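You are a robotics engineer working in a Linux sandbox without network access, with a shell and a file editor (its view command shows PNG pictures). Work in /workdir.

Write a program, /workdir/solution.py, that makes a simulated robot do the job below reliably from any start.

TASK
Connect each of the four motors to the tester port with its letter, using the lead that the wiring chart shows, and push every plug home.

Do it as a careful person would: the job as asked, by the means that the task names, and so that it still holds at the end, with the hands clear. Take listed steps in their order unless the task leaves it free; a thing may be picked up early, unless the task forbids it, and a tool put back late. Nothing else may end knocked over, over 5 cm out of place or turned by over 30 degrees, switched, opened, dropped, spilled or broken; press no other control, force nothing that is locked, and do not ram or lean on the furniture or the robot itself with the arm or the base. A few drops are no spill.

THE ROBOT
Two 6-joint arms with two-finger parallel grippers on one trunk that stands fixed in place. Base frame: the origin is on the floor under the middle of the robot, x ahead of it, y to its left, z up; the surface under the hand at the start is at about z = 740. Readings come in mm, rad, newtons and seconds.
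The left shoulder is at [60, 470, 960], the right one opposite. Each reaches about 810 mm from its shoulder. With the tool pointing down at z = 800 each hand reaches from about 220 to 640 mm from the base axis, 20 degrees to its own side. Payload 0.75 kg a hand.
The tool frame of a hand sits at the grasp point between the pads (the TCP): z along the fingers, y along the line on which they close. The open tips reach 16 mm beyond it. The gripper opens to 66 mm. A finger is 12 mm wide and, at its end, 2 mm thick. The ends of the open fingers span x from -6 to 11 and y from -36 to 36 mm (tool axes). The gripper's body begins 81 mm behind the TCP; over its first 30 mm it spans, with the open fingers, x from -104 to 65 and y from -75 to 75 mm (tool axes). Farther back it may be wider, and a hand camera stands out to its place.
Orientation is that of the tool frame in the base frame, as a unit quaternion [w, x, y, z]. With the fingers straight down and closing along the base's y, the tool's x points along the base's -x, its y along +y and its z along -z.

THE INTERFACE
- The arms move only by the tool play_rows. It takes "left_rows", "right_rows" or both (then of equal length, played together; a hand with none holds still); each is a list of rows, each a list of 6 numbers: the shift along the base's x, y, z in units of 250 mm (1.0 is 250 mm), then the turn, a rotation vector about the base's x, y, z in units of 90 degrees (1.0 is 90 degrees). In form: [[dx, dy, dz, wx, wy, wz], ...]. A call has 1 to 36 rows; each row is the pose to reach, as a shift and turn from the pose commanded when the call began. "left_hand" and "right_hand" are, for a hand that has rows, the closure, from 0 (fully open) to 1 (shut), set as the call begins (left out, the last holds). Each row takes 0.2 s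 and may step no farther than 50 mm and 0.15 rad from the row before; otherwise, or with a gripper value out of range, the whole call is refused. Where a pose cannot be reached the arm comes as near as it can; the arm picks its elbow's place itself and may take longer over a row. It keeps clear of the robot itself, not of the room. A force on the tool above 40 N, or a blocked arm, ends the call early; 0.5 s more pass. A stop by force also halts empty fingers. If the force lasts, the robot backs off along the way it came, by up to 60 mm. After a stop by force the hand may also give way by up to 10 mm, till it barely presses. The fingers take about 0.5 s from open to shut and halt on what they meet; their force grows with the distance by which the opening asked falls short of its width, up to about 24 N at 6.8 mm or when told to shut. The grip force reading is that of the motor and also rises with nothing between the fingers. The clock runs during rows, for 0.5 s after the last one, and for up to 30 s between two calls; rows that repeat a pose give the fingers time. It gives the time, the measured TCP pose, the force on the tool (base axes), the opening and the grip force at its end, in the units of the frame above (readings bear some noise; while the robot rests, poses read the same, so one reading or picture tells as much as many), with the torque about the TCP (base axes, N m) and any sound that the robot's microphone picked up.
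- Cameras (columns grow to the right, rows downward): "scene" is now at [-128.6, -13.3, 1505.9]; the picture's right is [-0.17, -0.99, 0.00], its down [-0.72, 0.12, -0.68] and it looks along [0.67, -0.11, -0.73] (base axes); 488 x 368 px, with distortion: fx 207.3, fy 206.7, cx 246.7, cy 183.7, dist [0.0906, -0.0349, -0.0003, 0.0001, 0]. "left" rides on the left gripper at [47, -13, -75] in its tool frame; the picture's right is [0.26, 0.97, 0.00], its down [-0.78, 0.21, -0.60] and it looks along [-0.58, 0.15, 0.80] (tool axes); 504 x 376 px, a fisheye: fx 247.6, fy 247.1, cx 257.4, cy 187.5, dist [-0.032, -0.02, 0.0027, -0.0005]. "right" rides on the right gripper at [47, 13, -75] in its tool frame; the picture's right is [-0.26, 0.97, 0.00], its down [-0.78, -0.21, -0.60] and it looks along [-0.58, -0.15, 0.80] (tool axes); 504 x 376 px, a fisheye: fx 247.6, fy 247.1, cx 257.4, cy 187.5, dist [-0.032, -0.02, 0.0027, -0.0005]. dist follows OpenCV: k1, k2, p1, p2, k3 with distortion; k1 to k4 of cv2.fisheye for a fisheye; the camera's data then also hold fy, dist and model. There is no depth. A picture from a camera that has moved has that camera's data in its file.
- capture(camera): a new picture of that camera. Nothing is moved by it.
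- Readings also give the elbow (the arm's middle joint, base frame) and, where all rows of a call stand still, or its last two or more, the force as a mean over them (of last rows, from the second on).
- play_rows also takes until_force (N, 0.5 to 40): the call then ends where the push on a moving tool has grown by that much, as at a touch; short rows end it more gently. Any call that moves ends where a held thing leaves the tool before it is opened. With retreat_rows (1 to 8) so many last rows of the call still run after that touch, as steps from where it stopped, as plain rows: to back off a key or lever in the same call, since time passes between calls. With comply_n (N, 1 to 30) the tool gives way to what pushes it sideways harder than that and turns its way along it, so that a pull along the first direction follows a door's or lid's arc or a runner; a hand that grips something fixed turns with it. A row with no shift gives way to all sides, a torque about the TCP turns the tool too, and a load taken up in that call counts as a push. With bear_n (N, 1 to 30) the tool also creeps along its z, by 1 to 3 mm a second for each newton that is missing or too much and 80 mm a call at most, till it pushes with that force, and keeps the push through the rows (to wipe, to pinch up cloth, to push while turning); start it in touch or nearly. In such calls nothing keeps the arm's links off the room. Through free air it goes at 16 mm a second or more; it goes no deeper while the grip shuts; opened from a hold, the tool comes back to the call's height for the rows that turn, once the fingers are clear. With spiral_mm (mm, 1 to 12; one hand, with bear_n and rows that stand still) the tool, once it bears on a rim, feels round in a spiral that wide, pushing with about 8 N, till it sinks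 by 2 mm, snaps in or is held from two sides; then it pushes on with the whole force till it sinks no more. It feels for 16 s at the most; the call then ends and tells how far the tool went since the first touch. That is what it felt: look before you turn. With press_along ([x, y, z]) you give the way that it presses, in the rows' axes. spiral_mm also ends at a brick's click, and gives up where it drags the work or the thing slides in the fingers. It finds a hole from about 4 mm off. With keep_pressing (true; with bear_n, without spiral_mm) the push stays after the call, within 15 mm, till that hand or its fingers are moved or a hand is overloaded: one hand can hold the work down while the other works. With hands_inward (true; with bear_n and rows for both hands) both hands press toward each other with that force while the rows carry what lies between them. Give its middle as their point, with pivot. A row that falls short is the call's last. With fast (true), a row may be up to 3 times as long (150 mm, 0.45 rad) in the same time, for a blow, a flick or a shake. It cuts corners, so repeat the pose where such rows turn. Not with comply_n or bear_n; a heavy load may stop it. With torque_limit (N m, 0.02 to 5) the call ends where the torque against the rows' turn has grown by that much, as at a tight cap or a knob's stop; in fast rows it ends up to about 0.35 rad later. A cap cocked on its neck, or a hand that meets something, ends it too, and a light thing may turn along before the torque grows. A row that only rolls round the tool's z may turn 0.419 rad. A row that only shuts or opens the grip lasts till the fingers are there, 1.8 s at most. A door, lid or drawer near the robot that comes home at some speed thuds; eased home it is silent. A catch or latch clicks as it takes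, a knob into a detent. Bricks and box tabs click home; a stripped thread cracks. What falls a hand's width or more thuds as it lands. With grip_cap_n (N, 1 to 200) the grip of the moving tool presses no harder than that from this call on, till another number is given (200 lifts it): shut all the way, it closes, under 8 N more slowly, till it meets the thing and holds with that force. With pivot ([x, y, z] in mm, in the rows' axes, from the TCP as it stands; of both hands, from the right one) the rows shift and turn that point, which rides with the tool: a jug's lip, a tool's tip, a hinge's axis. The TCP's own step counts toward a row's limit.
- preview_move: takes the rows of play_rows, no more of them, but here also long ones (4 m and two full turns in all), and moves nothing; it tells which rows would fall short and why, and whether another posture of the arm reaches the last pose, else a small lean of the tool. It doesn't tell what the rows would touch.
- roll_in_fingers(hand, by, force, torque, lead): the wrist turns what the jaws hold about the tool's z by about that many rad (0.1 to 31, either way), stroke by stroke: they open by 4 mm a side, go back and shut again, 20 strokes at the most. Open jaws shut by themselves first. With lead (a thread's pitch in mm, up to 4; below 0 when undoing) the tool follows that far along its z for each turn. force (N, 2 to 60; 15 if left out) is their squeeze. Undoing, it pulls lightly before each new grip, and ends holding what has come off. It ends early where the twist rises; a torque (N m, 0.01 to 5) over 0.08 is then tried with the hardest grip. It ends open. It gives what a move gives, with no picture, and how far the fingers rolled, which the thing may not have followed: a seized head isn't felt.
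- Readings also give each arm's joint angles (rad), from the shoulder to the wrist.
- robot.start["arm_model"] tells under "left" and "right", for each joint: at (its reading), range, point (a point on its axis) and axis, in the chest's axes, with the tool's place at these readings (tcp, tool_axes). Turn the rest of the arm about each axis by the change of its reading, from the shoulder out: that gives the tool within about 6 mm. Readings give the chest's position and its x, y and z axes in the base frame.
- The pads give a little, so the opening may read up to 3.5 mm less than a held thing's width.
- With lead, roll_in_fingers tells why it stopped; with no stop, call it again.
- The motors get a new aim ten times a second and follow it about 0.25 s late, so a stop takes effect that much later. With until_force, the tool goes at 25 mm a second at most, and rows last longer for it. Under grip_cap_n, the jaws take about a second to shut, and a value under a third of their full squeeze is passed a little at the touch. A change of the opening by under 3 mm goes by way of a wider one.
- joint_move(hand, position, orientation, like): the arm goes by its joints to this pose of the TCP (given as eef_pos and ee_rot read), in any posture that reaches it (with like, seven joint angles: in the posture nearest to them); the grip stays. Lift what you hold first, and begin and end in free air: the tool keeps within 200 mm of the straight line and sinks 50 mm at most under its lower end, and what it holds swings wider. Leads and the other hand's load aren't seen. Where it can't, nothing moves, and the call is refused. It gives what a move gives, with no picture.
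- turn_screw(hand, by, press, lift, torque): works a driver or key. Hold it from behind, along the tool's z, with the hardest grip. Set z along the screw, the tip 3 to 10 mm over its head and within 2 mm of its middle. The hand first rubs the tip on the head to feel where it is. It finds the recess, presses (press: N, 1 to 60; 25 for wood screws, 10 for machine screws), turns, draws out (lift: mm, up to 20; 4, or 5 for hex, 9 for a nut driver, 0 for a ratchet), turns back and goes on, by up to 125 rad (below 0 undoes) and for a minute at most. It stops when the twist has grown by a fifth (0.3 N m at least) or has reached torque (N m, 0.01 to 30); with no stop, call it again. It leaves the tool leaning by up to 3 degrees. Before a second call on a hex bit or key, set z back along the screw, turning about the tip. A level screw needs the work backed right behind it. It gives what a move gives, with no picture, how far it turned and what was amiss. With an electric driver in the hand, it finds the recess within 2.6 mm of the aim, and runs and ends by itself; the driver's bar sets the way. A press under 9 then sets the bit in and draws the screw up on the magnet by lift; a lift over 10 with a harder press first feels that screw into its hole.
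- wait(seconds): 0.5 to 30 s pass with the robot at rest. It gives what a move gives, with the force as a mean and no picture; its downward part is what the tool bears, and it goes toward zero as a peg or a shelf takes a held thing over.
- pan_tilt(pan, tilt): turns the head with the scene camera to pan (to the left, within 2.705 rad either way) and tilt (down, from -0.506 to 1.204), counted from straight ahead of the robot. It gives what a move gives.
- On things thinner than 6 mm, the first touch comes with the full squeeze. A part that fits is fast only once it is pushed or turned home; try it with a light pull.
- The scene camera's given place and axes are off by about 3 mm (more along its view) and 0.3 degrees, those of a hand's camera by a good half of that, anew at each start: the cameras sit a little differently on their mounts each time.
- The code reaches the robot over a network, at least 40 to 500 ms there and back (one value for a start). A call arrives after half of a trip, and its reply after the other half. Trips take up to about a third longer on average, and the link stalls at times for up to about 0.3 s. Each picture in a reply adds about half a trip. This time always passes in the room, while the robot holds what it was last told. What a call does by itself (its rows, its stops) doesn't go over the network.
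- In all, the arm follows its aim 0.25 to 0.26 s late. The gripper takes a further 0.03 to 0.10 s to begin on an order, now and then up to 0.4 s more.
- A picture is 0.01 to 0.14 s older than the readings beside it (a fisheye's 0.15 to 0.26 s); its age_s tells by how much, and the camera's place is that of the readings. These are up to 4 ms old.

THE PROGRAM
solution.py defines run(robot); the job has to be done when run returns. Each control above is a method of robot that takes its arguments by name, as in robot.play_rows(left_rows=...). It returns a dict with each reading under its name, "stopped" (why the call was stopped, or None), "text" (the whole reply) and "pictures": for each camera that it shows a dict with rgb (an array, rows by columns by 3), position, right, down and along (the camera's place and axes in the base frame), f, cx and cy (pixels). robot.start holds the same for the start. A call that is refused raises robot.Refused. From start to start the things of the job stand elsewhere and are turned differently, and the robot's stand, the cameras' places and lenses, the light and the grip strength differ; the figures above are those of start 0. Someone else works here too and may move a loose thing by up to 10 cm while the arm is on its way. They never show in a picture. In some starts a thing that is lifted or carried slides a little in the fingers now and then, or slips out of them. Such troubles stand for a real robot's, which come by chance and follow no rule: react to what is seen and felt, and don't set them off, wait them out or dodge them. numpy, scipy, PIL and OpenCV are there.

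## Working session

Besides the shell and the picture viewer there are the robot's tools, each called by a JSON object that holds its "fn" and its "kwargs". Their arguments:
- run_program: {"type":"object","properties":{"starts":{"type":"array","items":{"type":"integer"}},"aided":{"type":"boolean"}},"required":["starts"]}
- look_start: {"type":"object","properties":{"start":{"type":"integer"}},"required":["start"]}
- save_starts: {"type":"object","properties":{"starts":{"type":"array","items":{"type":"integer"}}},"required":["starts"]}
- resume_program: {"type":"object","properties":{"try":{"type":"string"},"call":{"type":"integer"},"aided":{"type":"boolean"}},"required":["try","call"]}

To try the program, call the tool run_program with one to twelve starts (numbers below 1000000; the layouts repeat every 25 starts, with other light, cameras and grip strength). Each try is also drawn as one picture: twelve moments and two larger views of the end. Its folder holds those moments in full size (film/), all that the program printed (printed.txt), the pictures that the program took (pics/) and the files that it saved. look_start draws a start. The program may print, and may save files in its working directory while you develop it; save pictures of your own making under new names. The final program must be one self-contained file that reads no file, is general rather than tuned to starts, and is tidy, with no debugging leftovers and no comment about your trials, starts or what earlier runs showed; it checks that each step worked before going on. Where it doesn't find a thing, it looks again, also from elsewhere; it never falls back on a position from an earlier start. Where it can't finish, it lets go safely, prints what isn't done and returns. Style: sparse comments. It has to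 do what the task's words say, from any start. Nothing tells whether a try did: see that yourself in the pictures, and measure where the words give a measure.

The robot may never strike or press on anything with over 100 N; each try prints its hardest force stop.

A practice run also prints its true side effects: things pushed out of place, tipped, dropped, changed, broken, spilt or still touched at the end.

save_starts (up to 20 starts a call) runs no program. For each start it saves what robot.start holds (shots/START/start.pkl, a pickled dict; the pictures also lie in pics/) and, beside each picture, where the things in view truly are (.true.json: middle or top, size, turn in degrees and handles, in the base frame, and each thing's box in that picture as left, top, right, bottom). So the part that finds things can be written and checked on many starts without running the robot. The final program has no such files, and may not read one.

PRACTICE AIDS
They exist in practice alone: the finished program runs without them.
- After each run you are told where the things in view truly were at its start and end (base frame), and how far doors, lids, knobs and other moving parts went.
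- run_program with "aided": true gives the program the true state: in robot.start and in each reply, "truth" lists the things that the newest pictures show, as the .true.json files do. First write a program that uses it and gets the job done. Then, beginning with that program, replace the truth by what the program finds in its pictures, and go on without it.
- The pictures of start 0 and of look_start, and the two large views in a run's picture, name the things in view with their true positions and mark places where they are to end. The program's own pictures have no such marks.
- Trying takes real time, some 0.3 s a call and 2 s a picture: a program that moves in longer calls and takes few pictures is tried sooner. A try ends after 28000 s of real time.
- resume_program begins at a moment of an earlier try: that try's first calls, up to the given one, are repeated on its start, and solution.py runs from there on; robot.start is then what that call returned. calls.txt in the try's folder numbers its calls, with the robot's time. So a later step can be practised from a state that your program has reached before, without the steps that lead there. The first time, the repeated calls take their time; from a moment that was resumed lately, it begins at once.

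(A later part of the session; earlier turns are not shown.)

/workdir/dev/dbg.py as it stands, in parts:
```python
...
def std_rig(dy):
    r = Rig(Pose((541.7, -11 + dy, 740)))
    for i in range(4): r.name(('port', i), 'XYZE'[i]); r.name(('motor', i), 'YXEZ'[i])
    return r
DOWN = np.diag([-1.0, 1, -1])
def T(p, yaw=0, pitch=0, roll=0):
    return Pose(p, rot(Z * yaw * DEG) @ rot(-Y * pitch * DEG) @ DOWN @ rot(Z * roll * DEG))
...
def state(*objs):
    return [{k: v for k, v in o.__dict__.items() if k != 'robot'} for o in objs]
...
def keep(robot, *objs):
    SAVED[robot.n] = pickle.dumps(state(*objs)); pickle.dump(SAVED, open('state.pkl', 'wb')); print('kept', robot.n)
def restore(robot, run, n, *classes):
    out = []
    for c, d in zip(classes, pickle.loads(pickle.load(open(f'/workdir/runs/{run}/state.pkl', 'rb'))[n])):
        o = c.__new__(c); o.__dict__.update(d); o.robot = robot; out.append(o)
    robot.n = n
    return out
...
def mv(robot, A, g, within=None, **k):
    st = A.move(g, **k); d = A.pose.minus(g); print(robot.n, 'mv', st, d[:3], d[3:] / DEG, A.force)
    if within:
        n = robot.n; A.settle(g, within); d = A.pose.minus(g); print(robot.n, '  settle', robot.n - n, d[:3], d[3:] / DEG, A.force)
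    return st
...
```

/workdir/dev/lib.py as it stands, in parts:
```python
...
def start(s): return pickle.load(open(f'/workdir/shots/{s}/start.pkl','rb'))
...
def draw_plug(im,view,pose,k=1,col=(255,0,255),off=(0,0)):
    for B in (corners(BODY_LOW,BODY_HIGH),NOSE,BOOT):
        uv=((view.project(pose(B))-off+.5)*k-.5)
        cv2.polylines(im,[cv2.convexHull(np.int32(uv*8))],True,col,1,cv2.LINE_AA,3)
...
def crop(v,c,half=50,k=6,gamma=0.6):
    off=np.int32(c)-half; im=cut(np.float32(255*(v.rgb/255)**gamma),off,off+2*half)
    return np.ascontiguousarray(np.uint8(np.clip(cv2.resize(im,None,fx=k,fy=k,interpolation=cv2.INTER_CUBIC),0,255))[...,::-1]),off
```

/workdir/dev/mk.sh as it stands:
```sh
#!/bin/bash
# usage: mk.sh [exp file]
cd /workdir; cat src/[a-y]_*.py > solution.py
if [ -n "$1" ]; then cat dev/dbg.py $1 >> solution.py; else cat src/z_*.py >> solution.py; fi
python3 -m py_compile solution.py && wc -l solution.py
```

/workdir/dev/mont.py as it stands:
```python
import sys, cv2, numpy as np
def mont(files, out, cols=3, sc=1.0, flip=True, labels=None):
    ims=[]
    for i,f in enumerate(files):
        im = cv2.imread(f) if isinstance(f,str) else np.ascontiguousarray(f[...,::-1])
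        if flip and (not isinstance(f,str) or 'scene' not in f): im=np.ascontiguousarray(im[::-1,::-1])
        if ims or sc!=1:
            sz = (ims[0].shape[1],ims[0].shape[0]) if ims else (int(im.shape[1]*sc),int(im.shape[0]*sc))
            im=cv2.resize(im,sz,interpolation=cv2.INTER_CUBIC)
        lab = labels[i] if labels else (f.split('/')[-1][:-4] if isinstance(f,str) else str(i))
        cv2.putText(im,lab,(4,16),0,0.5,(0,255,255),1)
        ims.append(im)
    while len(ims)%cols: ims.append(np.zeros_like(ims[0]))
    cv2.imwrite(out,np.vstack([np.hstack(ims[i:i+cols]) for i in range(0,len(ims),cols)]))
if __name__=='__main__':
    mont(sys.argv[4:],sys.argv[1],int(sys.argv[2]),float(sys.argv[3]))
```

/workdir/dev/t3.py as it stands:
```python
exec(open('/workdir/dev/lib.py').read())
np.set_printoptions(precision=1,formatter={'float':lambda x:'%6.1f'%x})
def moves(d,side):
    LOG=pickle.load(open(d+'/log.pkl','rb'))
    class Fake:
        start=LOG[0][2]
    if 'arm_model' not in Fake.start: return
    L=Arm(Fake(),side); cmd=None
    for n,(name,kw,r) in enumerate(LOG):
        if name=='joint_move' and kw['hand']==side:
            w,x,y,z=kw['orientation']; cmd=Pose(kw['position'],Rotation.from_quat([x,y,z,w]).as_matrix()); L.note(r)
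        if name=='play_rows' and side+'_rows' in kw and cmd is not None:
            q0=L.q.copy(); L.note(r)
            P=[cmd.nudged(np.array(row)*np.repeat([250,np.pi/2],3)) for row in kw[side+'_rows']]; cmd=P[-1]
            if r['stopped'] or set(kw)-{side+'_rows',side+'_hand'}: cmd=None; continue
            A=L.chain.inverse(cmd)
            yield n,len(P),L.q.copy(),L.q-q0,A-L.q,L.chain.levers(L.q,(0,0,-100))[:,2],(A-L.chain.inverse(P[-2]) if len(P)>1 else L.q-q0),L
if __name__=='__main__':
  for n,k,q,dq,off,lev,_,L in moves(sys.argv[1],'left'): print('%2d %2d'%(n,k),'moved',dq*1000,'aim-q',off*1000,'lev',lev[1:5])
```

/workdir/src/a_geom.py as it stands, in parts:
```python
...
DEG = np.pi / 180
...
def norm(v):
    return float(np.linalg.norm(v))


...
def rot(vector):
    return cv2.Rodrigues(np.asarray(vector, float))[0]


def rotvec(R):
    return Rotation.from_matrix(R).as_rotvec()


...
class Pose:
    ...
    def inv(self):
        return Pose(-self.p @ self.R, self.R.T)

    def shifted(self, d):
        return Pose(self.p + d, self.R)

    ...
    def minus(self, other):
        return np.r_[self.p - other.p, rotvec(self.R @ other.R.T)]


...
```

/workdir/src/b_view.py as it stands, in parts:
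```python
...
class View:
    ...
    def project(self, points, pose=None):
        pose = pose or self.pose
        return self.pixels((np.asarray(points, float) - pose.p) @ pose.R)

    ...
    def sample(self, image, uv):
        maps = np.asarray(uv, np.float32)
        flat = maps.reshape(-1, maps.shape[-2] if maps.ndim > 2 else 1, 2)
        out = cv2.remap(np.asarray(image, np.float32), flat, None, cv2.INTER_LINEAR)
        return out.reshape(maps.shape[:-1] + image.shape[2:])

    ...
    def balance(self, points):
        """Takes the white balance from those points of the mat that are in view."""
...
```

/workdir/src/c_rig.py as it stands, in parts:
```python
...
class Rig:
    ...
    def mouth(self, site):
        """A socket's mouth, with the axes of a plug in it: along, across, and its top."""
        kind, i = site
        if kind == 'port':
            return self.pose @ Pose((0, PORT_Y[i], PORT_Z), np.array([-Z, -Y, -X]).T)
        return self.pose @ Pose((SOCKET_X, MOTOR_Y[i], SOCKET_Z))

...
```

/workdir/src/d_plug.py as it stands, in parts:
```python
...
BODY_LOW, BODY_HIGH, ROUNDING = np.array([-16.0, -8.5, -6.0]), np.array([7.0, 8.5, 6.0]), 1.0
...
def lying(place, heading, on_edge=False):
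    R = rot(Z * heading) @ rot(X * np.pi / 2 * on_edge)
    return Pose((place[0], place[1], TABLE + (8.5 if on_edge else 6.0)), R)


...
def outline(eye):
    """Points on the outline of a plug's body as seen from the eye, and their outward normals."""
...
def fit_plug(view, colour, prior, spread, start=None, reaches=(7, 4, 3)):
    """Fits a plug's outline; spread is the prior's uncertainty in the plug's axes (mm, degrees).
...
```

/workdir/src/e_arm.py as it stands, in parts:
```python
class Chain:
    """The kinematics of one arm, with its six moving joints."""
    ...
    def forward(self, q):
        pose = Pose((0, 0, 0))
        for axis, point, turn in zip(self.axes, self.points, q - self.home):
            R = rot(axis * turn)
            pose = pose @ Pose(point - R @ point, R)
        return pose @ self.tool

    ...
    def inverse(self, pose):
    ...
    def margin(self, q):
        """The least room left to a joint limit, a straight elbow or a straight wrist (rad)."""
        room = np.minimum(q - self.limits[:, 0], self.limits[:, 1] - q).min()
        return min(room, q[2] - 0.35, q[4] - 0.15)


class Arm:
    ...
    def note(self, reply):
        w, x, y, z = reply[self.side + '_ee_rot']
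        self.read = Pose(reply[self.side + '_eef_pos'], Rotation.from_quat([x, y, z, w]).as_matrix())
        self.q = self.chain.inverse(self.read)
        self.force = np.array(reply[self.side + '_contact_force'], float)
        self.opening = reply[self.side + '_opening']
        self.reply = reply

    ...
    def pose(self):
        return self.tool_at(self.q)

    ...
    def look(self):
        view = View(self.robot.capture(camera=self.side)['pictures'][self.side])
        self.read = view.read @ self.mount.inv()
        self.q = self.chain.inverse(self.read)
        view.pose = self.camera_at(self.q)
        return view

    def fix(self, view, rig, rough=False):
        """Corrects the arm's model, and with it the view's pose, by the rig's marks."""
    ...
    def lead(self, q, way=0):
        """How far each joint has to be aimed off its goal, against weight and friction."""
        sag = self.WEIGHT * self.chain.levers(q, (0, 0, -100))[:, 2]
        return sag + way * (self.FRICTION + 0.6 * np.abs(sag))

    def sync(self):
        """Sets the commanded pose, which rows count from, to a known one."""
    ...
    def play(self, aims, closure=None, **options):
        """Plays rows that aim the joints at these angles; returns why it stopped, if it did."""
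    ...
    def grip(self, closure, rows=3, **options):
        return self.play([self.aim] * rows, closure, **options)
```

View /workdir/v/m.png

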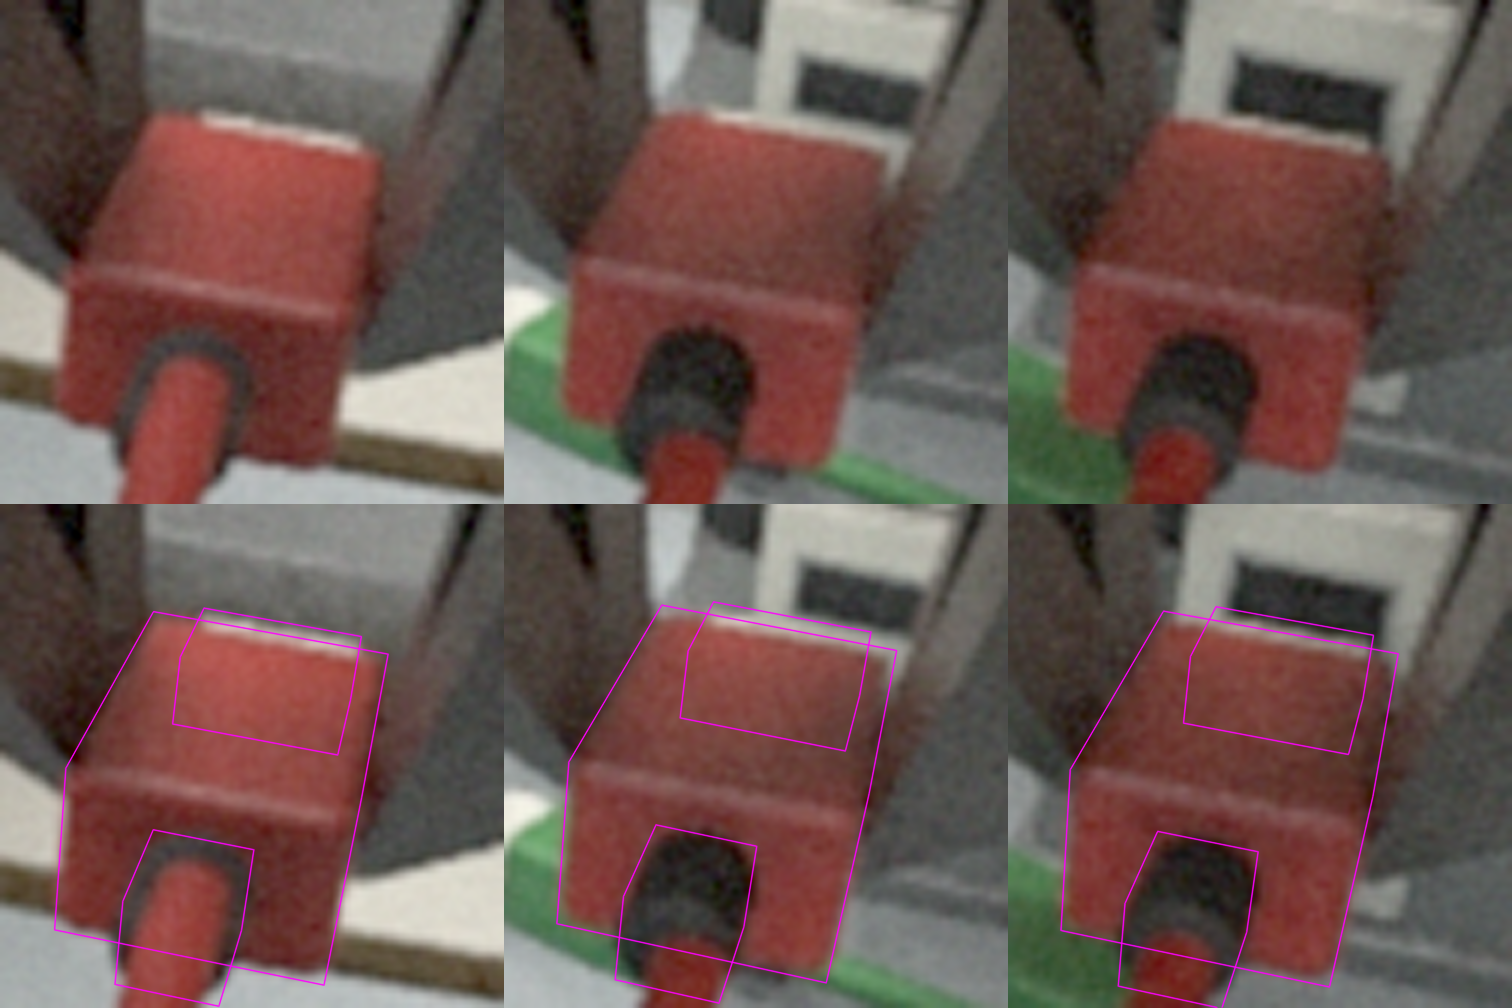

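```bash
cd /workdir && cat >> dev/dbg.py <<'E'
def hold(theta):
    R = rot(-Y * theta * DEG) @ DOWN
    corner = R @ [7, 0, 16]
    return Pose([-3.5 - corner[0], 0, -4 - corner[2]], R)
def extra(r):
    known = ('time_s', 'left_', 'right_', 'chest', 'head pan', 'left joints', 'right joints')
    return [l for l in r['text'].split('\n') if l and not l.startswith(known)]
def tp(robot, colour):
    return [(t['centre'], t['yaw'], t['tilt']) for t in robot.truth if t['name'] == colour + ' motor plug']
E
cat > dev/e5.py <<'E'
def exp(robot):
    L, R = restore(robot, '010_start0', 43, Arm, Arm); rig = std_rig(0)
    base = L.commanded
    for i in range(1, 16):
        L.play([L.chain.inverse(base.shifted(X * 3 * i))] * 1)
        print(robot.n, 3 * i, L.pose.p, L.force, L.reply['left_moment'], extra(L.reply))
        if L.reply['stopped']: break
        if i % 4 == 0: L.look(); print(tp(robot, 'red'))
    L.look(); print(tp(robot, 'red'))
    keep(robot, L, R)
E
sed -i '/^def hold/,/return Pose(\[-3.5/d' dev/e3.py; dev/mk.sh dev/e5.py
```

```text
774 solution.py
```

{"fn": "resume_program", "kwargs": {"try": "010_start0", "call": 43, "aided": true}}

```text
start 0: the program ran to its end; ended at 53 s after 19 calls; force stops 0; side effects: wr red plug motor is still touched; picture: runs/011_start0/film.png
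truly, at the start (base frame, mm): blue motor lead middle [275.0, 10.0, 743.0]; blue motor plug middle [258.0, 201.0, 746.0], turned 5.0 degrees; blue motor plug middle [292.0, -182.0, 746.0], turned -175.0 degrees; red motor lead middle [359.0, 33.0, 743.0]; red motor plug middle [376.0, 224.0, 746.0], turned -5.0 degrees; red motor plug middle [342.0, -158.0, 746.0], turned 175.0 degrees; yellow motor lead middle [394.0, -132.0, 743.0]; yellow motor plug middle [368.0, 58.0, 746.0], turned 8.0 degrees; yellow motor plug middle [420.0, -322.0, 746.0], turned -172.0 degrees; green motor lead middle [447.0, -46.0, 744.0]; green motor plug middle [499.0, 138.0, 746.0], turned -14.0 degrees; green motor plug middle [382.0, -226.0, 746.0], turned 156.0 degrees; control board middle [455.0, -435.0, 750.0], turned -93.0 degrees; fan bridge middle [305.0, -470.0, 750.0], turned -87.0 degrees; wiring chart middle [720.0, -5.0, 873.0], turned -96.0 degrees; towel tray middle [440.0, 455.0, 752.0], turned -90.0 degrees
truly, at the end (base frame, mm): blue motor lead middle [275.0, 10.0, 743.0]; blue motor plug middle [258.0, 201.0, 746.0], turned 5.0 degrees; blue motor plug middle [292.0, -182.0, 746.0], turned -175.0 degrees; red motor lead middle [376.0, 3.0, 750.0]; red motor plug middle [503.0, 108.0, 763.0], turned -90.0 degrees; red motor plug middle [343.0, -176.0, 746.0], turned -178.0 degrees; yellow motor lead middle [394.0, -132.0, 743.0]; yellow motor plug middle [368.0, 58.0, 746.0], turned 7.0 degrees; yellow motor plug middle [420.0, -322.0, 746.0], turned -172.0 degrees; green motor lead middle [447.0, -46.0, 744.0]; green motor plug middle [499.0, 138.0, 746.0], turned -14.0 degrees; green motor plug middle [382.0, -226.0, 746.0], turned 156.0 degrees; wiring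 chart middle [720.0, -5.0, 873.0], turned -96.0 degrees; fan bridge middle [305.0, -470.0, 750.0], turned -87.0 degrees; control board middle [455.0, -435.0, 750.0], turned -93.0 degrees; towel tray middle [440.0, 455.0, 752.0], turned -90.0 degrees
44 3 [483.94 119.24 786.56] [-3.4  3.9  1.6] [0.1, -0.02, 0.03] []
45 6 [485.83 121.15 785.26] [-3.4  4.3  1.4] [0.15, -0.01, 0.09] []
46 9 [488.89 120.07 784.92] [-4.   4.9  2. ] [0.08, -0.01, 0.01] []
47 12 [491.85 118.9  785.88] [-4.3  4.7  0.8] [-0.07, -0.05, -0.06] []
[([495.0, 119.0, 776.0], -88.0, 91), ([344.0, -177.0, 746.0], -176.0, 90)]
49 15 [493.92 119.01 785.55] [-4.6  4.   2.4] [-0.01, -0.01, -0.02] []
50 18 [494.1  118.02 783.73] [-7.6  7.1  2.7] [-0.11, 0.0, -0.14] []
51 21 [494.36 116.35 782.61] [-9.8  6.6  2.1] [-0.05, -0.03, -0.11] []
52 24 [494.25 115.06 781.58] [-13.3   8.1   4. ] [-0.05, -0.03, -0.14] []
[([497.0, 115.0, 772.0], -89.0, 91), ([344.0, -177.0, 746.0], -177.0, 90)]
54 27 [494.63 114.88 781.09] [-18.2  11.7   8.1] [-0.08, -0.05, -0.06] []
55 30 [494.7  114.41 780.18] [-21.3  15.8   9.3] [-0.04, -0.04, 0.01] []
56 33 [495.68 114.63 778.07] [-23.6  16.9   8.8] [-0.01, -0.06, 0.03] []
57 36 [501.04 115.54 776.53] [-18.   11.6   4.4] [-0.06, 0.02, 0.01] []
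[([503.0, 115.0, 767.0], -90.0, 95), ([343.0, -176.0, 746.0], -178.0, 90)]
59 39 [501.12 115.36 776.22] [-23.   15.7   7.5] [-0.06, 0.02, 0.03] []
60 42 [500.96 110.49 773.86] [-19.8  10.2   3.7] [0.06, 0.08, 0.03] []
61 45 [501.04 108.4  772.74] [-22.   11.3   3.7] [-0.03, 0.05, -0.01] []
[([503.0, 108.0, 763.0], -90.0, 94), ([343.0, -176.0, 746.0], -178.0, 90)]
kept 62
```

```bash
cd /workdir && cat > dev/e5.py <<'E'
def exp(robot):
    L, R = restore(robot, '010_start0', 43, Arm, Arm); rig = std_rig(0)
    g = L.pose.shifted([8, 0, 0]); mv(robot, L, g, pace=3); L.look(); print(tp(robot, 'red'))
    r = robot.play_rows(left_rows=[[0] * 6] * 3, bear_n=15, spiral_mm=4, press_along=[1, 0, 0]); L.note(r)
    print(robot.n, r['time_s'], L.pose.p, L.force, extra(r), r['stopped']); L.look(); print(tp(robot, 'red'))
    keep(robot, L, R)
E
dev/mk.sh dev/e5.py; cat > dev/t8.py <<'E'
import sys; sys.path.insert(0,'/workdir/dev')
from t3 import *
np.set_printoptions(precision=3,formatter=None)
D=[]
for d in ('runs/009_start0','runs/010_start0'):
  for side in ('left','right'):
    for n,k,q,dq,off,lev,last,L in moves(d,side):
        C=L.chain; p0=C.forward(q); J=np.array([C.forward(q+1e-5*e).minus(p0) for e in np.eye(6)])/1e-5
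        W=np.r_[L.force/1000,L.reply[side+'_moment']]
        D.append((J@W,off,L.lead(q)))
D=np.array(D)
for j in range(6):
    M=np.c_[D[:,1,j],D[:,2,j]+1e-9]; c=np.linalg.lstsq(M,D[:,0,j],rcond=None)[0]; print(j,c,(D[:,0,j]-M@c).std(),D[:,0,j].std())
E
python3 dev/t8.py
```

```text
770 solution.py
0 [      -0.085 52766503.3  ] 0.4587848373911568 0.458784893932361
1 [-45.708  32.214] 0.780201590002906 1.00988632776086
2 [-127.999  135.231] 0.7706990640202365 1.413964214240288
3 [-3.948 -9.366] 0.2326199662724102 0.2340201549218588
4 [-32.12  -35.853] 0.8963106940551888 0.9151902558895393
5 [    -4.916 782111.566] 0.047094248993167345 0.055766192005177254
```

{"fn": "resume_program", "kwargs": {"try": "010_start0", "call": 43, "aided": true}}

```text
start 0: the program ran to its end; ended at 47 s after 4 calls; force stops 0; side effects: wr red plug motor is still touched; picture: runs/012_start0/film.png
truly, at the start (base frame, mm): blue motor lead middle [275.0, 10.0, 743.0]; blue motor plug middle [258.0, 201.0, 746.0], turned 5.0 degrees; blue motor plug middle [292.0, -182.0, 746.0], turned -175.0 degrees; red motor lead middle [359.0, 33.0, 743.0]; red motor plug middle [376.0, 224.0, 746.0], turned -5.0 degrees; red motor plug middle [342.0, -158.0, 746.0], turned 175.0 degrees; yellow motor lead middle [394.0, -132.0, 743.0]; yellow motor plug middle [368.0, 58.0, 746.0], turned 8.0 degrees; yellow motor plug middle [420.0, -322.0, 746.0], turned -172.0 degrees; green motor lead middle [447.0, -46.0, 744.0]; green motor plug middle [499.0, 138.0, 746.0], turned -14.0 degrees; green motor plug middle [382.0, -226.0, 746.0], turned 156.0 degrees; control board middle [455.0, -435.0, 750.0], turned -93.0 degrees; fan bridge middle [305.0, -470.0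, 750.0], turned -87.0 degrees; wiring chart middle [720.0, -5.0, 873.0], turned -96.0 degrees; towel tray middle [440.0, 455.0, 752.0], turned -90.0 degrees
truly, at the end (base frame, mm): blue motor lead middle [275.0, 10.0, 743.0]; blue motor plug middle [258.0, 201.0, 746.0], turned 5.0 degrees; blue motor plug middle [292.0, -182.0, 746.0], turned -175.0 degrees; red motor lead middle [380.0, 4.0, 754.0]; red motor plug middle [504.0, 117.0, 779.0], turned -89.0 degrees; red motor plug middle [343.0, -176.0, 746.0], turned -178.0 degrees; yellow motor lead middle [394.0, -132.0, 743.0]; yellow motor plug middle [368.0, 58.0, 746.0], turned 7.0 degrees; yellow motor plug middle [420.0, -322.0, 746.0], turned -172.0 degrees; green motor lead middle [447.0, -46.0, 744.0]; green motor plug middle [499.0, 138.0, 746.0], turned -14.0 degrees; green motor plug middle [382.0, -226.0, 746.0], turned 156.0 degrees; wiring chart middle [720.0, -5.0, 873.0], turned -96.0 degrees; fan bridge middle [305.0, -470.0, 750.0], turned -87.0 degrees; control board middle [455.0, -435.0, 750.0], turned -93.0 degrees; towel tray middle [440.0, 455.0, 752.0], turned -90.0 degrees
44 mv None [0.21 0.62 0.39] [0.08 0.01 0.03] [-4.5  5.5  1.2]
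[([494.0, 117.0, 780.0], -88.0, 92), ([344.0, -177.0, 746.0], -176.0, 90)]
46 47.1 [501.73 117.57 788.75] [0.  1.7 1.8] ['the left tool went since the first touch: [6.9, 1.4, 0.6]', 'heard: snap', 'stopped in row 3 (left hand): it sank and bears again, or is held from two sides; the commanded pose is now the measured one'] stopped in row 3 (left hand): it sank and bears again, or is held from two sides; the commanded pose is now the measured one
[([504.0, 117.0, 779.0], -89.0, 91), ([343.0, -176.0, 746.0], -178.0, 90)]
kept 47
```

```bash
cd /workdir
cat > dev/e5.py <<'E'
def exp(robot):
    L, R = restore(robot, '012_start0', 47, Arm, Arm); rig = std_rig(0)
    L.commanded = L.read; L.aim = L.q
    r = robot.play_rows(left_rows=[[0] * 6] * 10, bear_n=25, press_along=[1, 0, 0]); L.note(r)
    print(robot.n, r['time_s'], L.pose.p, L.force, extra(r), r['stopped'], list(r)); L.look(); print(tp(robot, 'red'))
    L.sync(); print(L.pose.p, L.force, extra(L.reply))
    L.grip(0.6); print(L.pose.p, L.force, extra(L.reply)); L.look(); print(tp(robot, 'red'))
    mv(robot, L, L.pose @ Pose(-40 * Z)); fix(robot, L, rig); print(tp(robot, 'red'))
    mv(robot, L, T([430, 150, 850], 0, 20), closure=0)
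    mv(robot, L, T([480, 175, 830], -60, 30)); fix(robot, L, rig)
    mv(robot, L, T([520, 120, 860], 0, 10)); fix(robot, L, rig); print(tp(robot, 'red'))
    keep(robot, L, R)
E
sed -i 's/mv(robot, L, T(\[520, 120, 860\], 0, 10))/mv(robot, L, T([480, 150, 860], 0, 5))/' dev/e5.py; dev/mk.sh dev/e5.py
```

```text
776 solution.py
```

{"fn": "resume_program", "kwargs": {"try": "012_start0", "call": 47, "aided": true}}

```text
start 0: the program ran to its end; ended at 62 s after 12 calls; force stops 1, the hardest at 43 N; side effects: none; picture: runs/013_start0/film.png
truly, at the start (base frame, mm): blue motor lead middle [275.0, 10.0, 743.0]; blue motor plug middle [258.0, 201.0, 746.0], turned 5.0 degrees; blue motor plug middle [292.0, -182.0, 746.0], turned -175.0 degrees; red motor lead middle [359.0, 33.0, 743.0]; red motor plug middle [376.0, 224.0, 746.0], turned -5.0 degrees; red motor plug middle [342.0, -158.0, 746.0], turned 175.0 degrees; yellow motor lead middle [394.0, -132.0, 743.0]; yellow motor plug middle [368.0, 58.0, 746.0], turned 8.0 degrees; yellow motor plug middle [420.0, -322.0, 746.0], turned -172.0 degrees; green motor lead middle [447.0, -46.0, 744.0]; green motor plug middle [499.0, 138.0, 746.0], turned -14.0 degrees; green motor plug middle [382.0, -226.0, 746.0], turned 156.0 degrees; control board middle [455.0, -435.0, 750.0], turned -93.0 degrees; fan bridge middle [305.0, -470.0, 750.0], turned -87.0 degrees; wiring chart middle [720.0, -5.0, 873.0], turned -96.0 degrees; towel tray middle [440.0, 455.0, 752.0], turned -90.0 degrees
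truly, at the end (base frame, mm): blue motor lead middle [275.0, 10.0, 743.0]; blue motor plug middle [258.0, 201.0, 746.0], turned 5.0 degrees; blue motor plug middle [292.0, -182.0, 746.0], turned -175.0 degrees; red motor lead middle [380.0, 4.0, 755.0]; red motor plug middle [504.0, 117.0, 779.0], turned -88.0 degrees; red motor plug middle [343.0, -176.0, 746.0], turned -178.0 degrees; yellow motor lead middle [394.0, -132.0, 743.0]; yellow motor plug middle [368.0, 58.0, 746.0], turned 7.0 degrees; yellow motor plug middle [420.0, -322.0, 746.0], turned -172.0 degrees; green motor lead middle [447.0, -46.0, 744.0]; green motor plug middle [499.0, 138.0, 746.0], turned -14.0 degrees; green motor plug middle [382.0, -226.0, 746.0], turned 156.0 degrees; fan bridge middle [305.0, -470.0, 750.0], turned -87.0 degrees; wiring chart middle [720.0, -5.0, 873.0], turned -96.0 degrees; control board middle [455.0, -435.0, 750.0], turned -93.0 degrees; towel tray middle [440.0, 455.0, 752.0], turned -90.0 degrees
48 48.7 [501.82 116.99 788.96] [-4.3  2.7  4.4] ['stops so far: 1, the hardest at 43 N', 'stopped in row 5 (left hand): the force on the tool passed its limit at 43 N (the readings are from after the stop); the commanded pose is now the measured one'] stopped in row 5 (left hand): the force on the tool passed its limit at 43 N (the readings are from after the stop); the commanded pose is now the measured one ['stopped', 'text', 'time_s', 'left_eef_pos', 'left_ee_rot', 'left_contact_force', 'left_mean force', 'left_moment', 'left_opening', 'left_grasp_force', 'left_joint angles', 'left_elbow', 'right_eef_pos', 'right_ee_rot', 'right_contact_force', 'right_mean force', 'right_moment', 'right_opening', 'right_grasp_force', 'right_joint angles', 'right_elbow', "left joints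 allow a turn about the tool's z of", 'chest position', 'chest axes', 'head pan, tilt', 'stops so far', 'stopped in row 5 (left hand)', 'truth', 'pictures']
[([504.0, 117.0, 779.0], -88.0, 89), ([343.0, -176.0, 746.0], -178.0, 90)]
[501.74 117.09 789.07] [-0.8  1.1  0.6] ['stops so far: 1, the hardest at 43 N']
[501.74 117.09 789.17] [ 1.7 -2.  -1. ] ['stops so far: 1, the hardest at 43 N']
[([504.0, 117.0, 779.0], -88.0, 89), ([343.0, -176.0, 746.0], -178.0, 90)]
53 mv None [ 0.31 -2.33 -1.37] [ 0.19 -0.02  0.05] [ 4.6 -6.  -2.4]
54 fix 10 [ 1.82 -0.11 -1.12] [-0.15 -0.21 -0.07]
[([504.0, 117.0, 779.0], -88.0, 89), ([343.0, -176.0, 746.0], -178.0, 90)]
55 mv None [ 1.31 -1.73 -0.85] [ 0.   -0.27 -0.06] [ 4.3 -5.1 -2.2]
56 mv None [-0.11  0.23  0.8 ] [ 0.01 -0.11  0.09] [-6.1  2.7  1.1]
57 fix 12 [0.5  1.06 0.38] [ 0.05 -0.22  0.04]
58 mv None [-0.45 -0.17  0.54] [ 0.08 -0.24 -0.26] [-5.2  4.6  0. ]
59 fix 9 [-0.97 -1.04  1.87] [-0.02  0.07 -0.24]
[([504.0, 117.0, 779.0], -88.0, 89), ([343.0, -176.0, 746.0], -178.0, 90)]
kept 59
```

```bash
cd /workdir; python3 dev/mont.py v/m.png 3 1.0 $(ls runs/013_start0/pics/*left.png | tail -5); cat > dev/t7.py <<'E'
exec(open('/workdir/dev/lib.py').read())
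import types
_m = sys.modules['solmod'] = types.ModuleType('solmod'); _m.__dict__.update(globals())
LOG=pickle.load(open('runs/013_start0/log.pkl','rb'))
class Fake:
    def capture(s,camera): return s.cur
rb=Fake(); L=Arm.__new__(Arm); L.__dict__.update(pickle.loads(pickle.load(open('runs/012_start0/state.pkl','rb'))[47])[0]); L.robot=rb
rig=std_rig(0); ims=[]; m=rig.mouth(('motor',1))
for n,(name,kw,r) in enumerate(LOG):
    if name=='capture' and kw['camera']=='left':
        rb.cur=r; v=L.look(); v.balance(rig.mat); s=L.fix(v,rig)
        prior=m@Pose((-9,0,0))
        p,k=fit_plug(v,'red',prior,(3,1,1,1,2,2))
        d=(m.inv()@p); print(n,len(s),k,d.p,rotvec(d.R)/DEG,'world',p.p)
        im,off=crop(v,v.project(p.p),42,6); im0=im.copy(); draw_plug(im,v,p,6,off=off); ims.append(np.vstack([im0[::-1,::-1],im[::-1,::-1]]))
cv2.imwrite('v/m2.png',np.hstack(ims[2:]))
E
python3 dev/t7.py
```

```text
2 7 58 [-5.8  -0.44 -0.86] [ 1.03 -0.57  0.61] world [508.6  116.56 777.04]
5 6 74 [-5.39 -0.2  -1.11] [ 2.03 -0.76  0.99] world [509.01 116.8  776.79]
7 10 76 [-6.04 -0.4  -1.15] [ 1.79 -1.01  1.61] world [508.36 116.6  776.75]
10 12 71 [-7.42 -1.6  -0.09] [1.64 1.24 1.3 ] world [506.98 115.4  777.81]
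12 9 77 [-7.27 -1.28 -0.77] [-1.52 -0.06  0.08] world [507.13 115.72 777.13]
```

View /workdir/v/m.png

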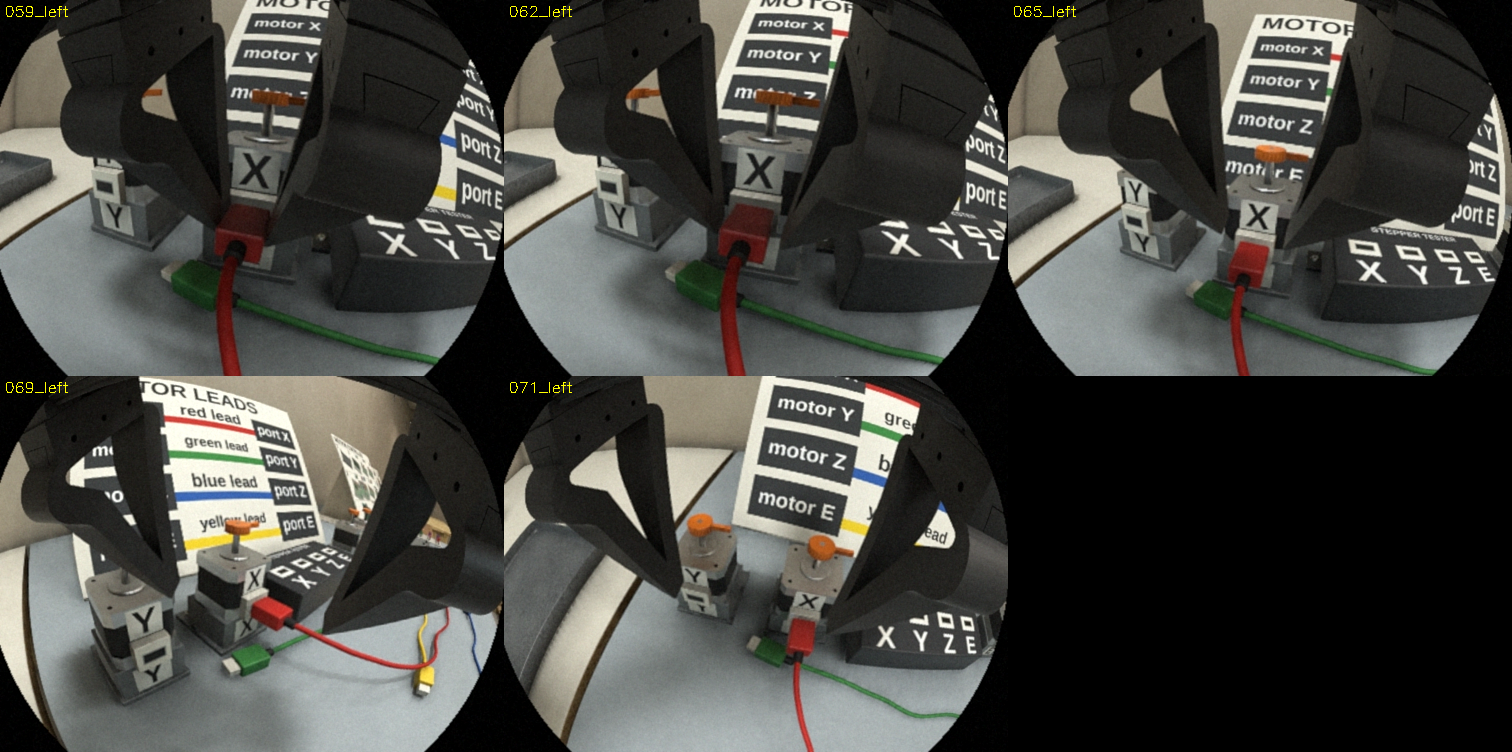

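View /workdir/v/m2.png

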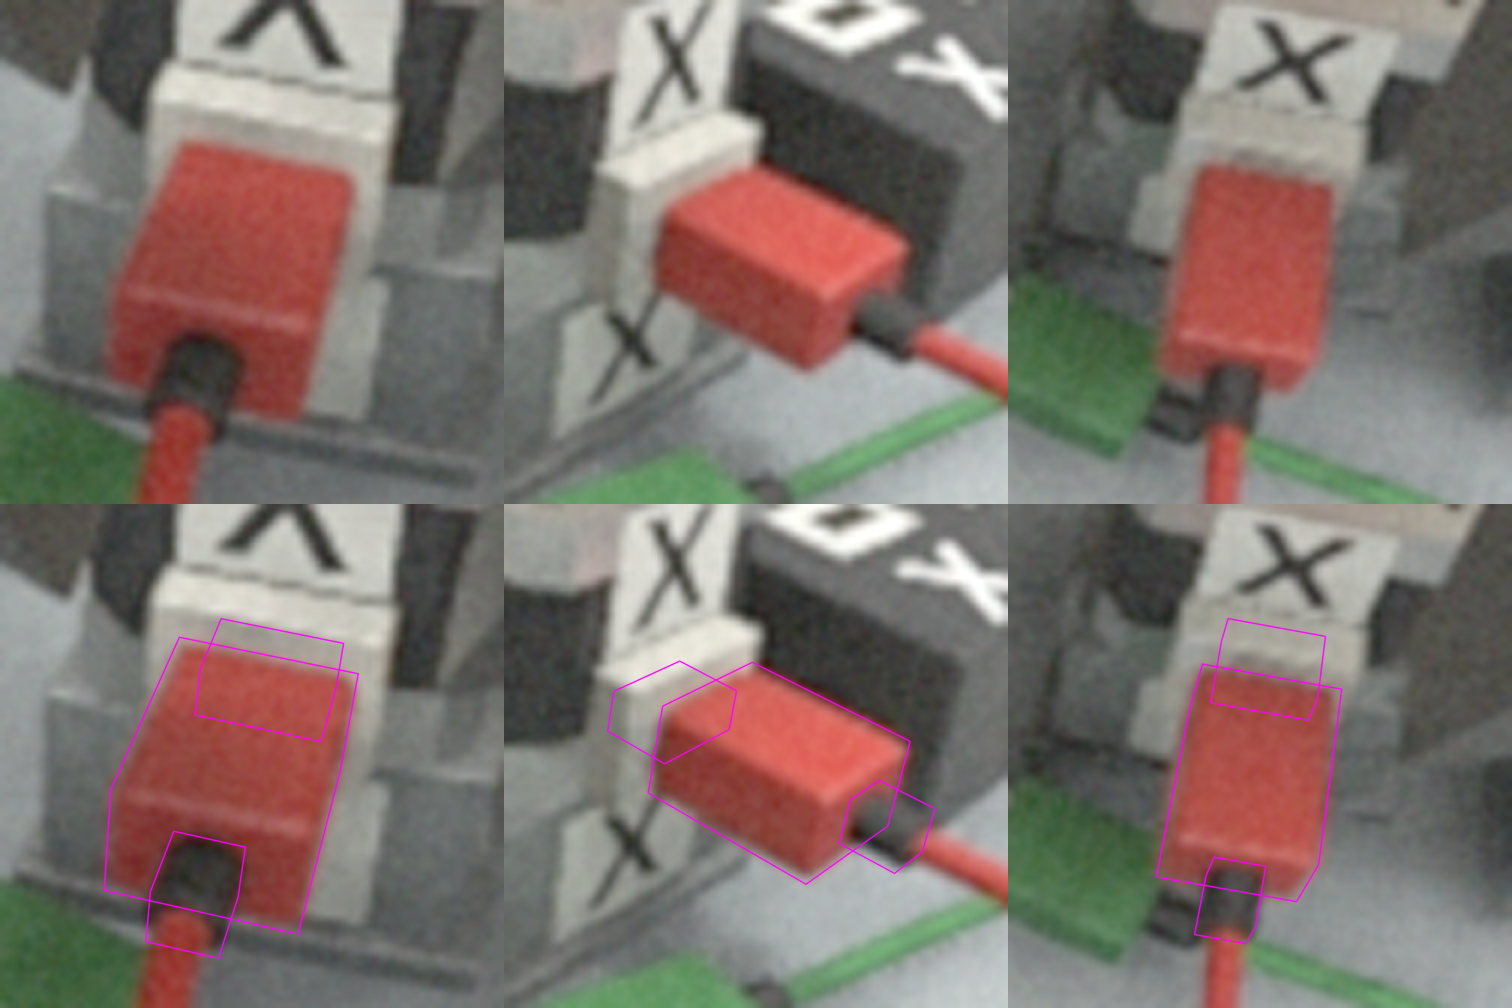

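```bash
cd /workdir && cat > dev/t9.py <<'E'
exec(open('/workdir/dev/lib.py').read())
import types
_m = sys.modules['solmod'] = types.ModuleType('solmod'); _m.__dict__.update(globals())
LOG=pickle.load(open('runs/013_start0/log.pkl','rb'))
class Fake:
    def capture(s,camera): return s.cur
rb=Fake(); L=Arm.__new__(Arm); L.__dict__.update(pickle.loads(pickle.load(open('runs/012_start0/state.pkl','rb'))[47])[0]); L.robot=rb
rig=std_rig(0); m=rig.mouth(('motor',1)); V=[]
rig.marks=[k for k in rig.marks if not (k.kind=='socket' and k.index==1)]
for n,(name,kw,r) in enumerate(LOG):
    if name=='capture' and kw['camera']=='left':
        rb.cur=r; v=L.look(); v.balance(rig.mat); s=L.fix(v,rig); V.append(v); print([k.kind+str(k.index) for k in s])
V=V[1:]
def edges(view,pose,reach=3,colour='red'):
    tint=view.tint(colour)
    points, normals = outline(pose.inv()(view.pose.p))
    uv = view.project(pose(points)); out = view.project(pose(points + 0.3 * normals)) - uv
    out /= np.linalg.norm(out, axis=1, keepdims=True)
    steps = np.arange(-reach - 2, reach + 2.1, 0.25)
    line = uv[:, None] + steps[:, None] * out[:, None]; side = out[:, None, ::-1] * [1, -1]
    profile = sum(view.sample(tint, line + s * side) for s in (-1, 0, 1)) / 3
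    drop = cv2.GaussianBlur(profile[:, :-8] - profile[:, 8:], (9, 1), 2)
    at=drop.argmax(1)
    return points,normals,uv+out*steps[at+4][:,None],out
x=np.r_[-7.3,0,0,0,0,0,23,17,12,1.0]
for it in range(4):
    BODY_LOW[:]=7-x[6],-x[7]/2,-x[8]/2; BODY_HIGH[:]=7,x[7]/2,x[8]/2; ROUNDING=x[9]; x0=x.copy()
    E=[edges(v,m@Pose(x[:3],rot(x[3:6]))) for v in V]
    def f(x):
        pose=m@Pose(x[:3],rot(x[3:6])); o=[]
        for v,(p,n,e,out) in zip(V,E):
            c=p-x0[9]*n; lo0=np.array([7-x0[6],-x0[7]/2,-x0[8]/2])+x0[9]; hi0=np.array([7,x0[7]/2,x0[8]/2])-x0[9]
            lo=np.array([7-x[6],-x[7]/2,-x[8]/2])+x[9]; hi=np.array([7,x[7]/2,x[8]/2])-x[9]
            q=lo+(c-lo0)/(hi0-lo0)*(hi-lo)+x[9]*n
            o.append(((v.project(pose(q))-e)*out).sum(1))
        return np.r_[np.concatenate(o),(x[9]-float(sys.argv[1]))*float(sys.argv[2]),(x[7]-17)*float(sys.argv[3]),(x[8]-12)*float(sys.argv[3])]
    r=least_squares(f,x,loss='soft_l1',f_scale=0.4); x=r.x; print(x[:3],x[3:6]/DEG,x[6:],np.median(np.abs(r.fun)))
E
python3 dev/t9.py 1 0.01 0; python3 dev/t9.py 1 0.01 100 | tail -1;  python3 dev/t9.py 0.7 100 0 | tail -1
```

```text
['socket0', 'port1', 'port2', 'port letter0', 'foot label0', 'port letter1', 'head label1']
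['socket0', 'port2', 'port letter0', 'foot label0', 'port letter1', 'head label1']
['port0', 'socket0', 'port1', 'port2', 'port letter0', 'head label0', 'foot label0', 'port letter1', 'head label1', 'port letter2']
['port0', 'socket0', 'port1', 'port2', 'port3', 'port letter0', 'head label0', 'foot label0', 'port letter1', 'head label1', 'foot label1', 'port letter2']
['socket0', 'port2', 'port3', 'port letter0', 'head label0', 'foot label0', 'port letter1', 'head label1', 'port letter2']
[-8.27 -0.9   0.52] [1.36 0.99 1.03] [22.46 15.9  10.48 -0.71] 0.15523783835685157
[-8.14 -0.88  0.51] [1.53 1.48 1.  ] [22.72 16.08 11.03  0.03] 0.17728823913481423
[-8.16 -0.88  0.51] [1.72 1.51 1.06] [22.71 16.06 10.92 -0.14] 0.20387484485609336
[-8.14 -0.87  0.51] [1.64 1.56 1.03] [22.74 16.07 10.93 -0.08] 0.22646737495089705
[-7.51 -0.67  0.5 ] [3.19 1.56 1.91] [23.97 17.   12.    2.  ] 0.24868293422629278
[-7.97 -0.82  0.49] [1.76 1.9  1.2 ] [23.2  16.26 11.55  0.7 ] 0.23745933625375687
```

```bash
cd /workdir
python3 - <<'E'
exec(open('/workdir/dev/lib.py').read())
S=start(0); C=Chain(S,'left'); print(C.limits); print(Chain(S,'right').limits)
def T(p, yaw=0, pitch=0, roll=0): return Pose(p, rot(Z * yaw * DEG) @ rot(-Y * pitch * DEG) @ DOWN @ rot(Z * roll * DEG))
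rig=std_rig(0)
for th in (35,42):
  for y in (146,46,-4,-28):
    m=rig.mouth(('port',0)); m.p[1]=y; q=C.inverse(m@Pose(-8*X)@hold(th)); print(th,y,q,C.margin(q))
print('pick theta 36: headings feasible for left arm')
for x in (250,330,410,480):
  for y in (300,150,0,-100,-150,-200):
    ok=[h for h in range(-180,180,10) if C.margin(C.inverse(lying((x,y),h*DEG)@hold(36)))>0.05]
    print(x,y,''.join('#' if h in ok else ('|' if h%90==0 else '.') for h in range(-180,180,10)))
E
```

```text
[[-3.05  3.05]
 [-1.82  1.22]
 [ 0.03  3.11]
 [-3.05  3.05]
 [-1.83  2.2 ]
 [-3.05  3.05]]
[[-3.05  3.05]
 [-1.82  1.22]
 [ 0.03  3.11]
 [-3.05  3.05]
 [-1.83  2.2 ]
 [-3.05  3.05]]
35 146 [ 0.82  0.77  1.67 -1.67  0.64 -0.9 ] 0.45154011910221037
35 46 [ 0.95  0.96  1.24 -1.31  0.76 -1.25] 0.25726244122540365
35 -4 [ 1.    1.11  0.92 -1.14  0.86 -1.45] 0.10815063172961992
35 -28 [ 1.02  1.22  0.7  -1.06  0.93 -1.57] 0.0025325581254618257
42 146 [ 0.79  0.74  1.63 -1.4   0.57 -1.18] 0.41609092546896187
42 46 [ 0.92  0.95  1.19 -1.07  0.74 -1.48] 0.27356201044084205
42 -4 [ 0.98  1.11  0.86 -0.93  0.88 -1.65] 0.11289960886597772
42 -28 [ 1.    1.23  0.6  -0.86  0.97 -1.76] -0.009085680240419336
pick theta 36: headings feasible for left arm
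250 300 ##########........|###########....##
250 150 ############.################...####
250 0 ##########...###########...|........
250 -100 |...#######.#######........|........
250 -150 |.....###########.|........|........
250 -200 |........####.....|........|........
330 300 #############....###############...#
330 150 #############.################...###
330 0 |.#########...#########....|........
330 -100 |.....############|........|........
330 -150 |.......########..|........|........
330 -200 |........|........|........|........
410 300 ###############..################..#
410 150 #############...#############.......
410 0 |....#######..#######......|........
410 -100 |.......#########.|........|........
410 -150 |........|........|........|........
410 -200 |........|........|........|........
480 300 ################.################..#
480 150 |...#########...##########.|........
480 0 |......#############.......|........
480 -100 |........|........|........|........
480 -150 |........|........|........|........
480 -200 |........|........|........|........
```

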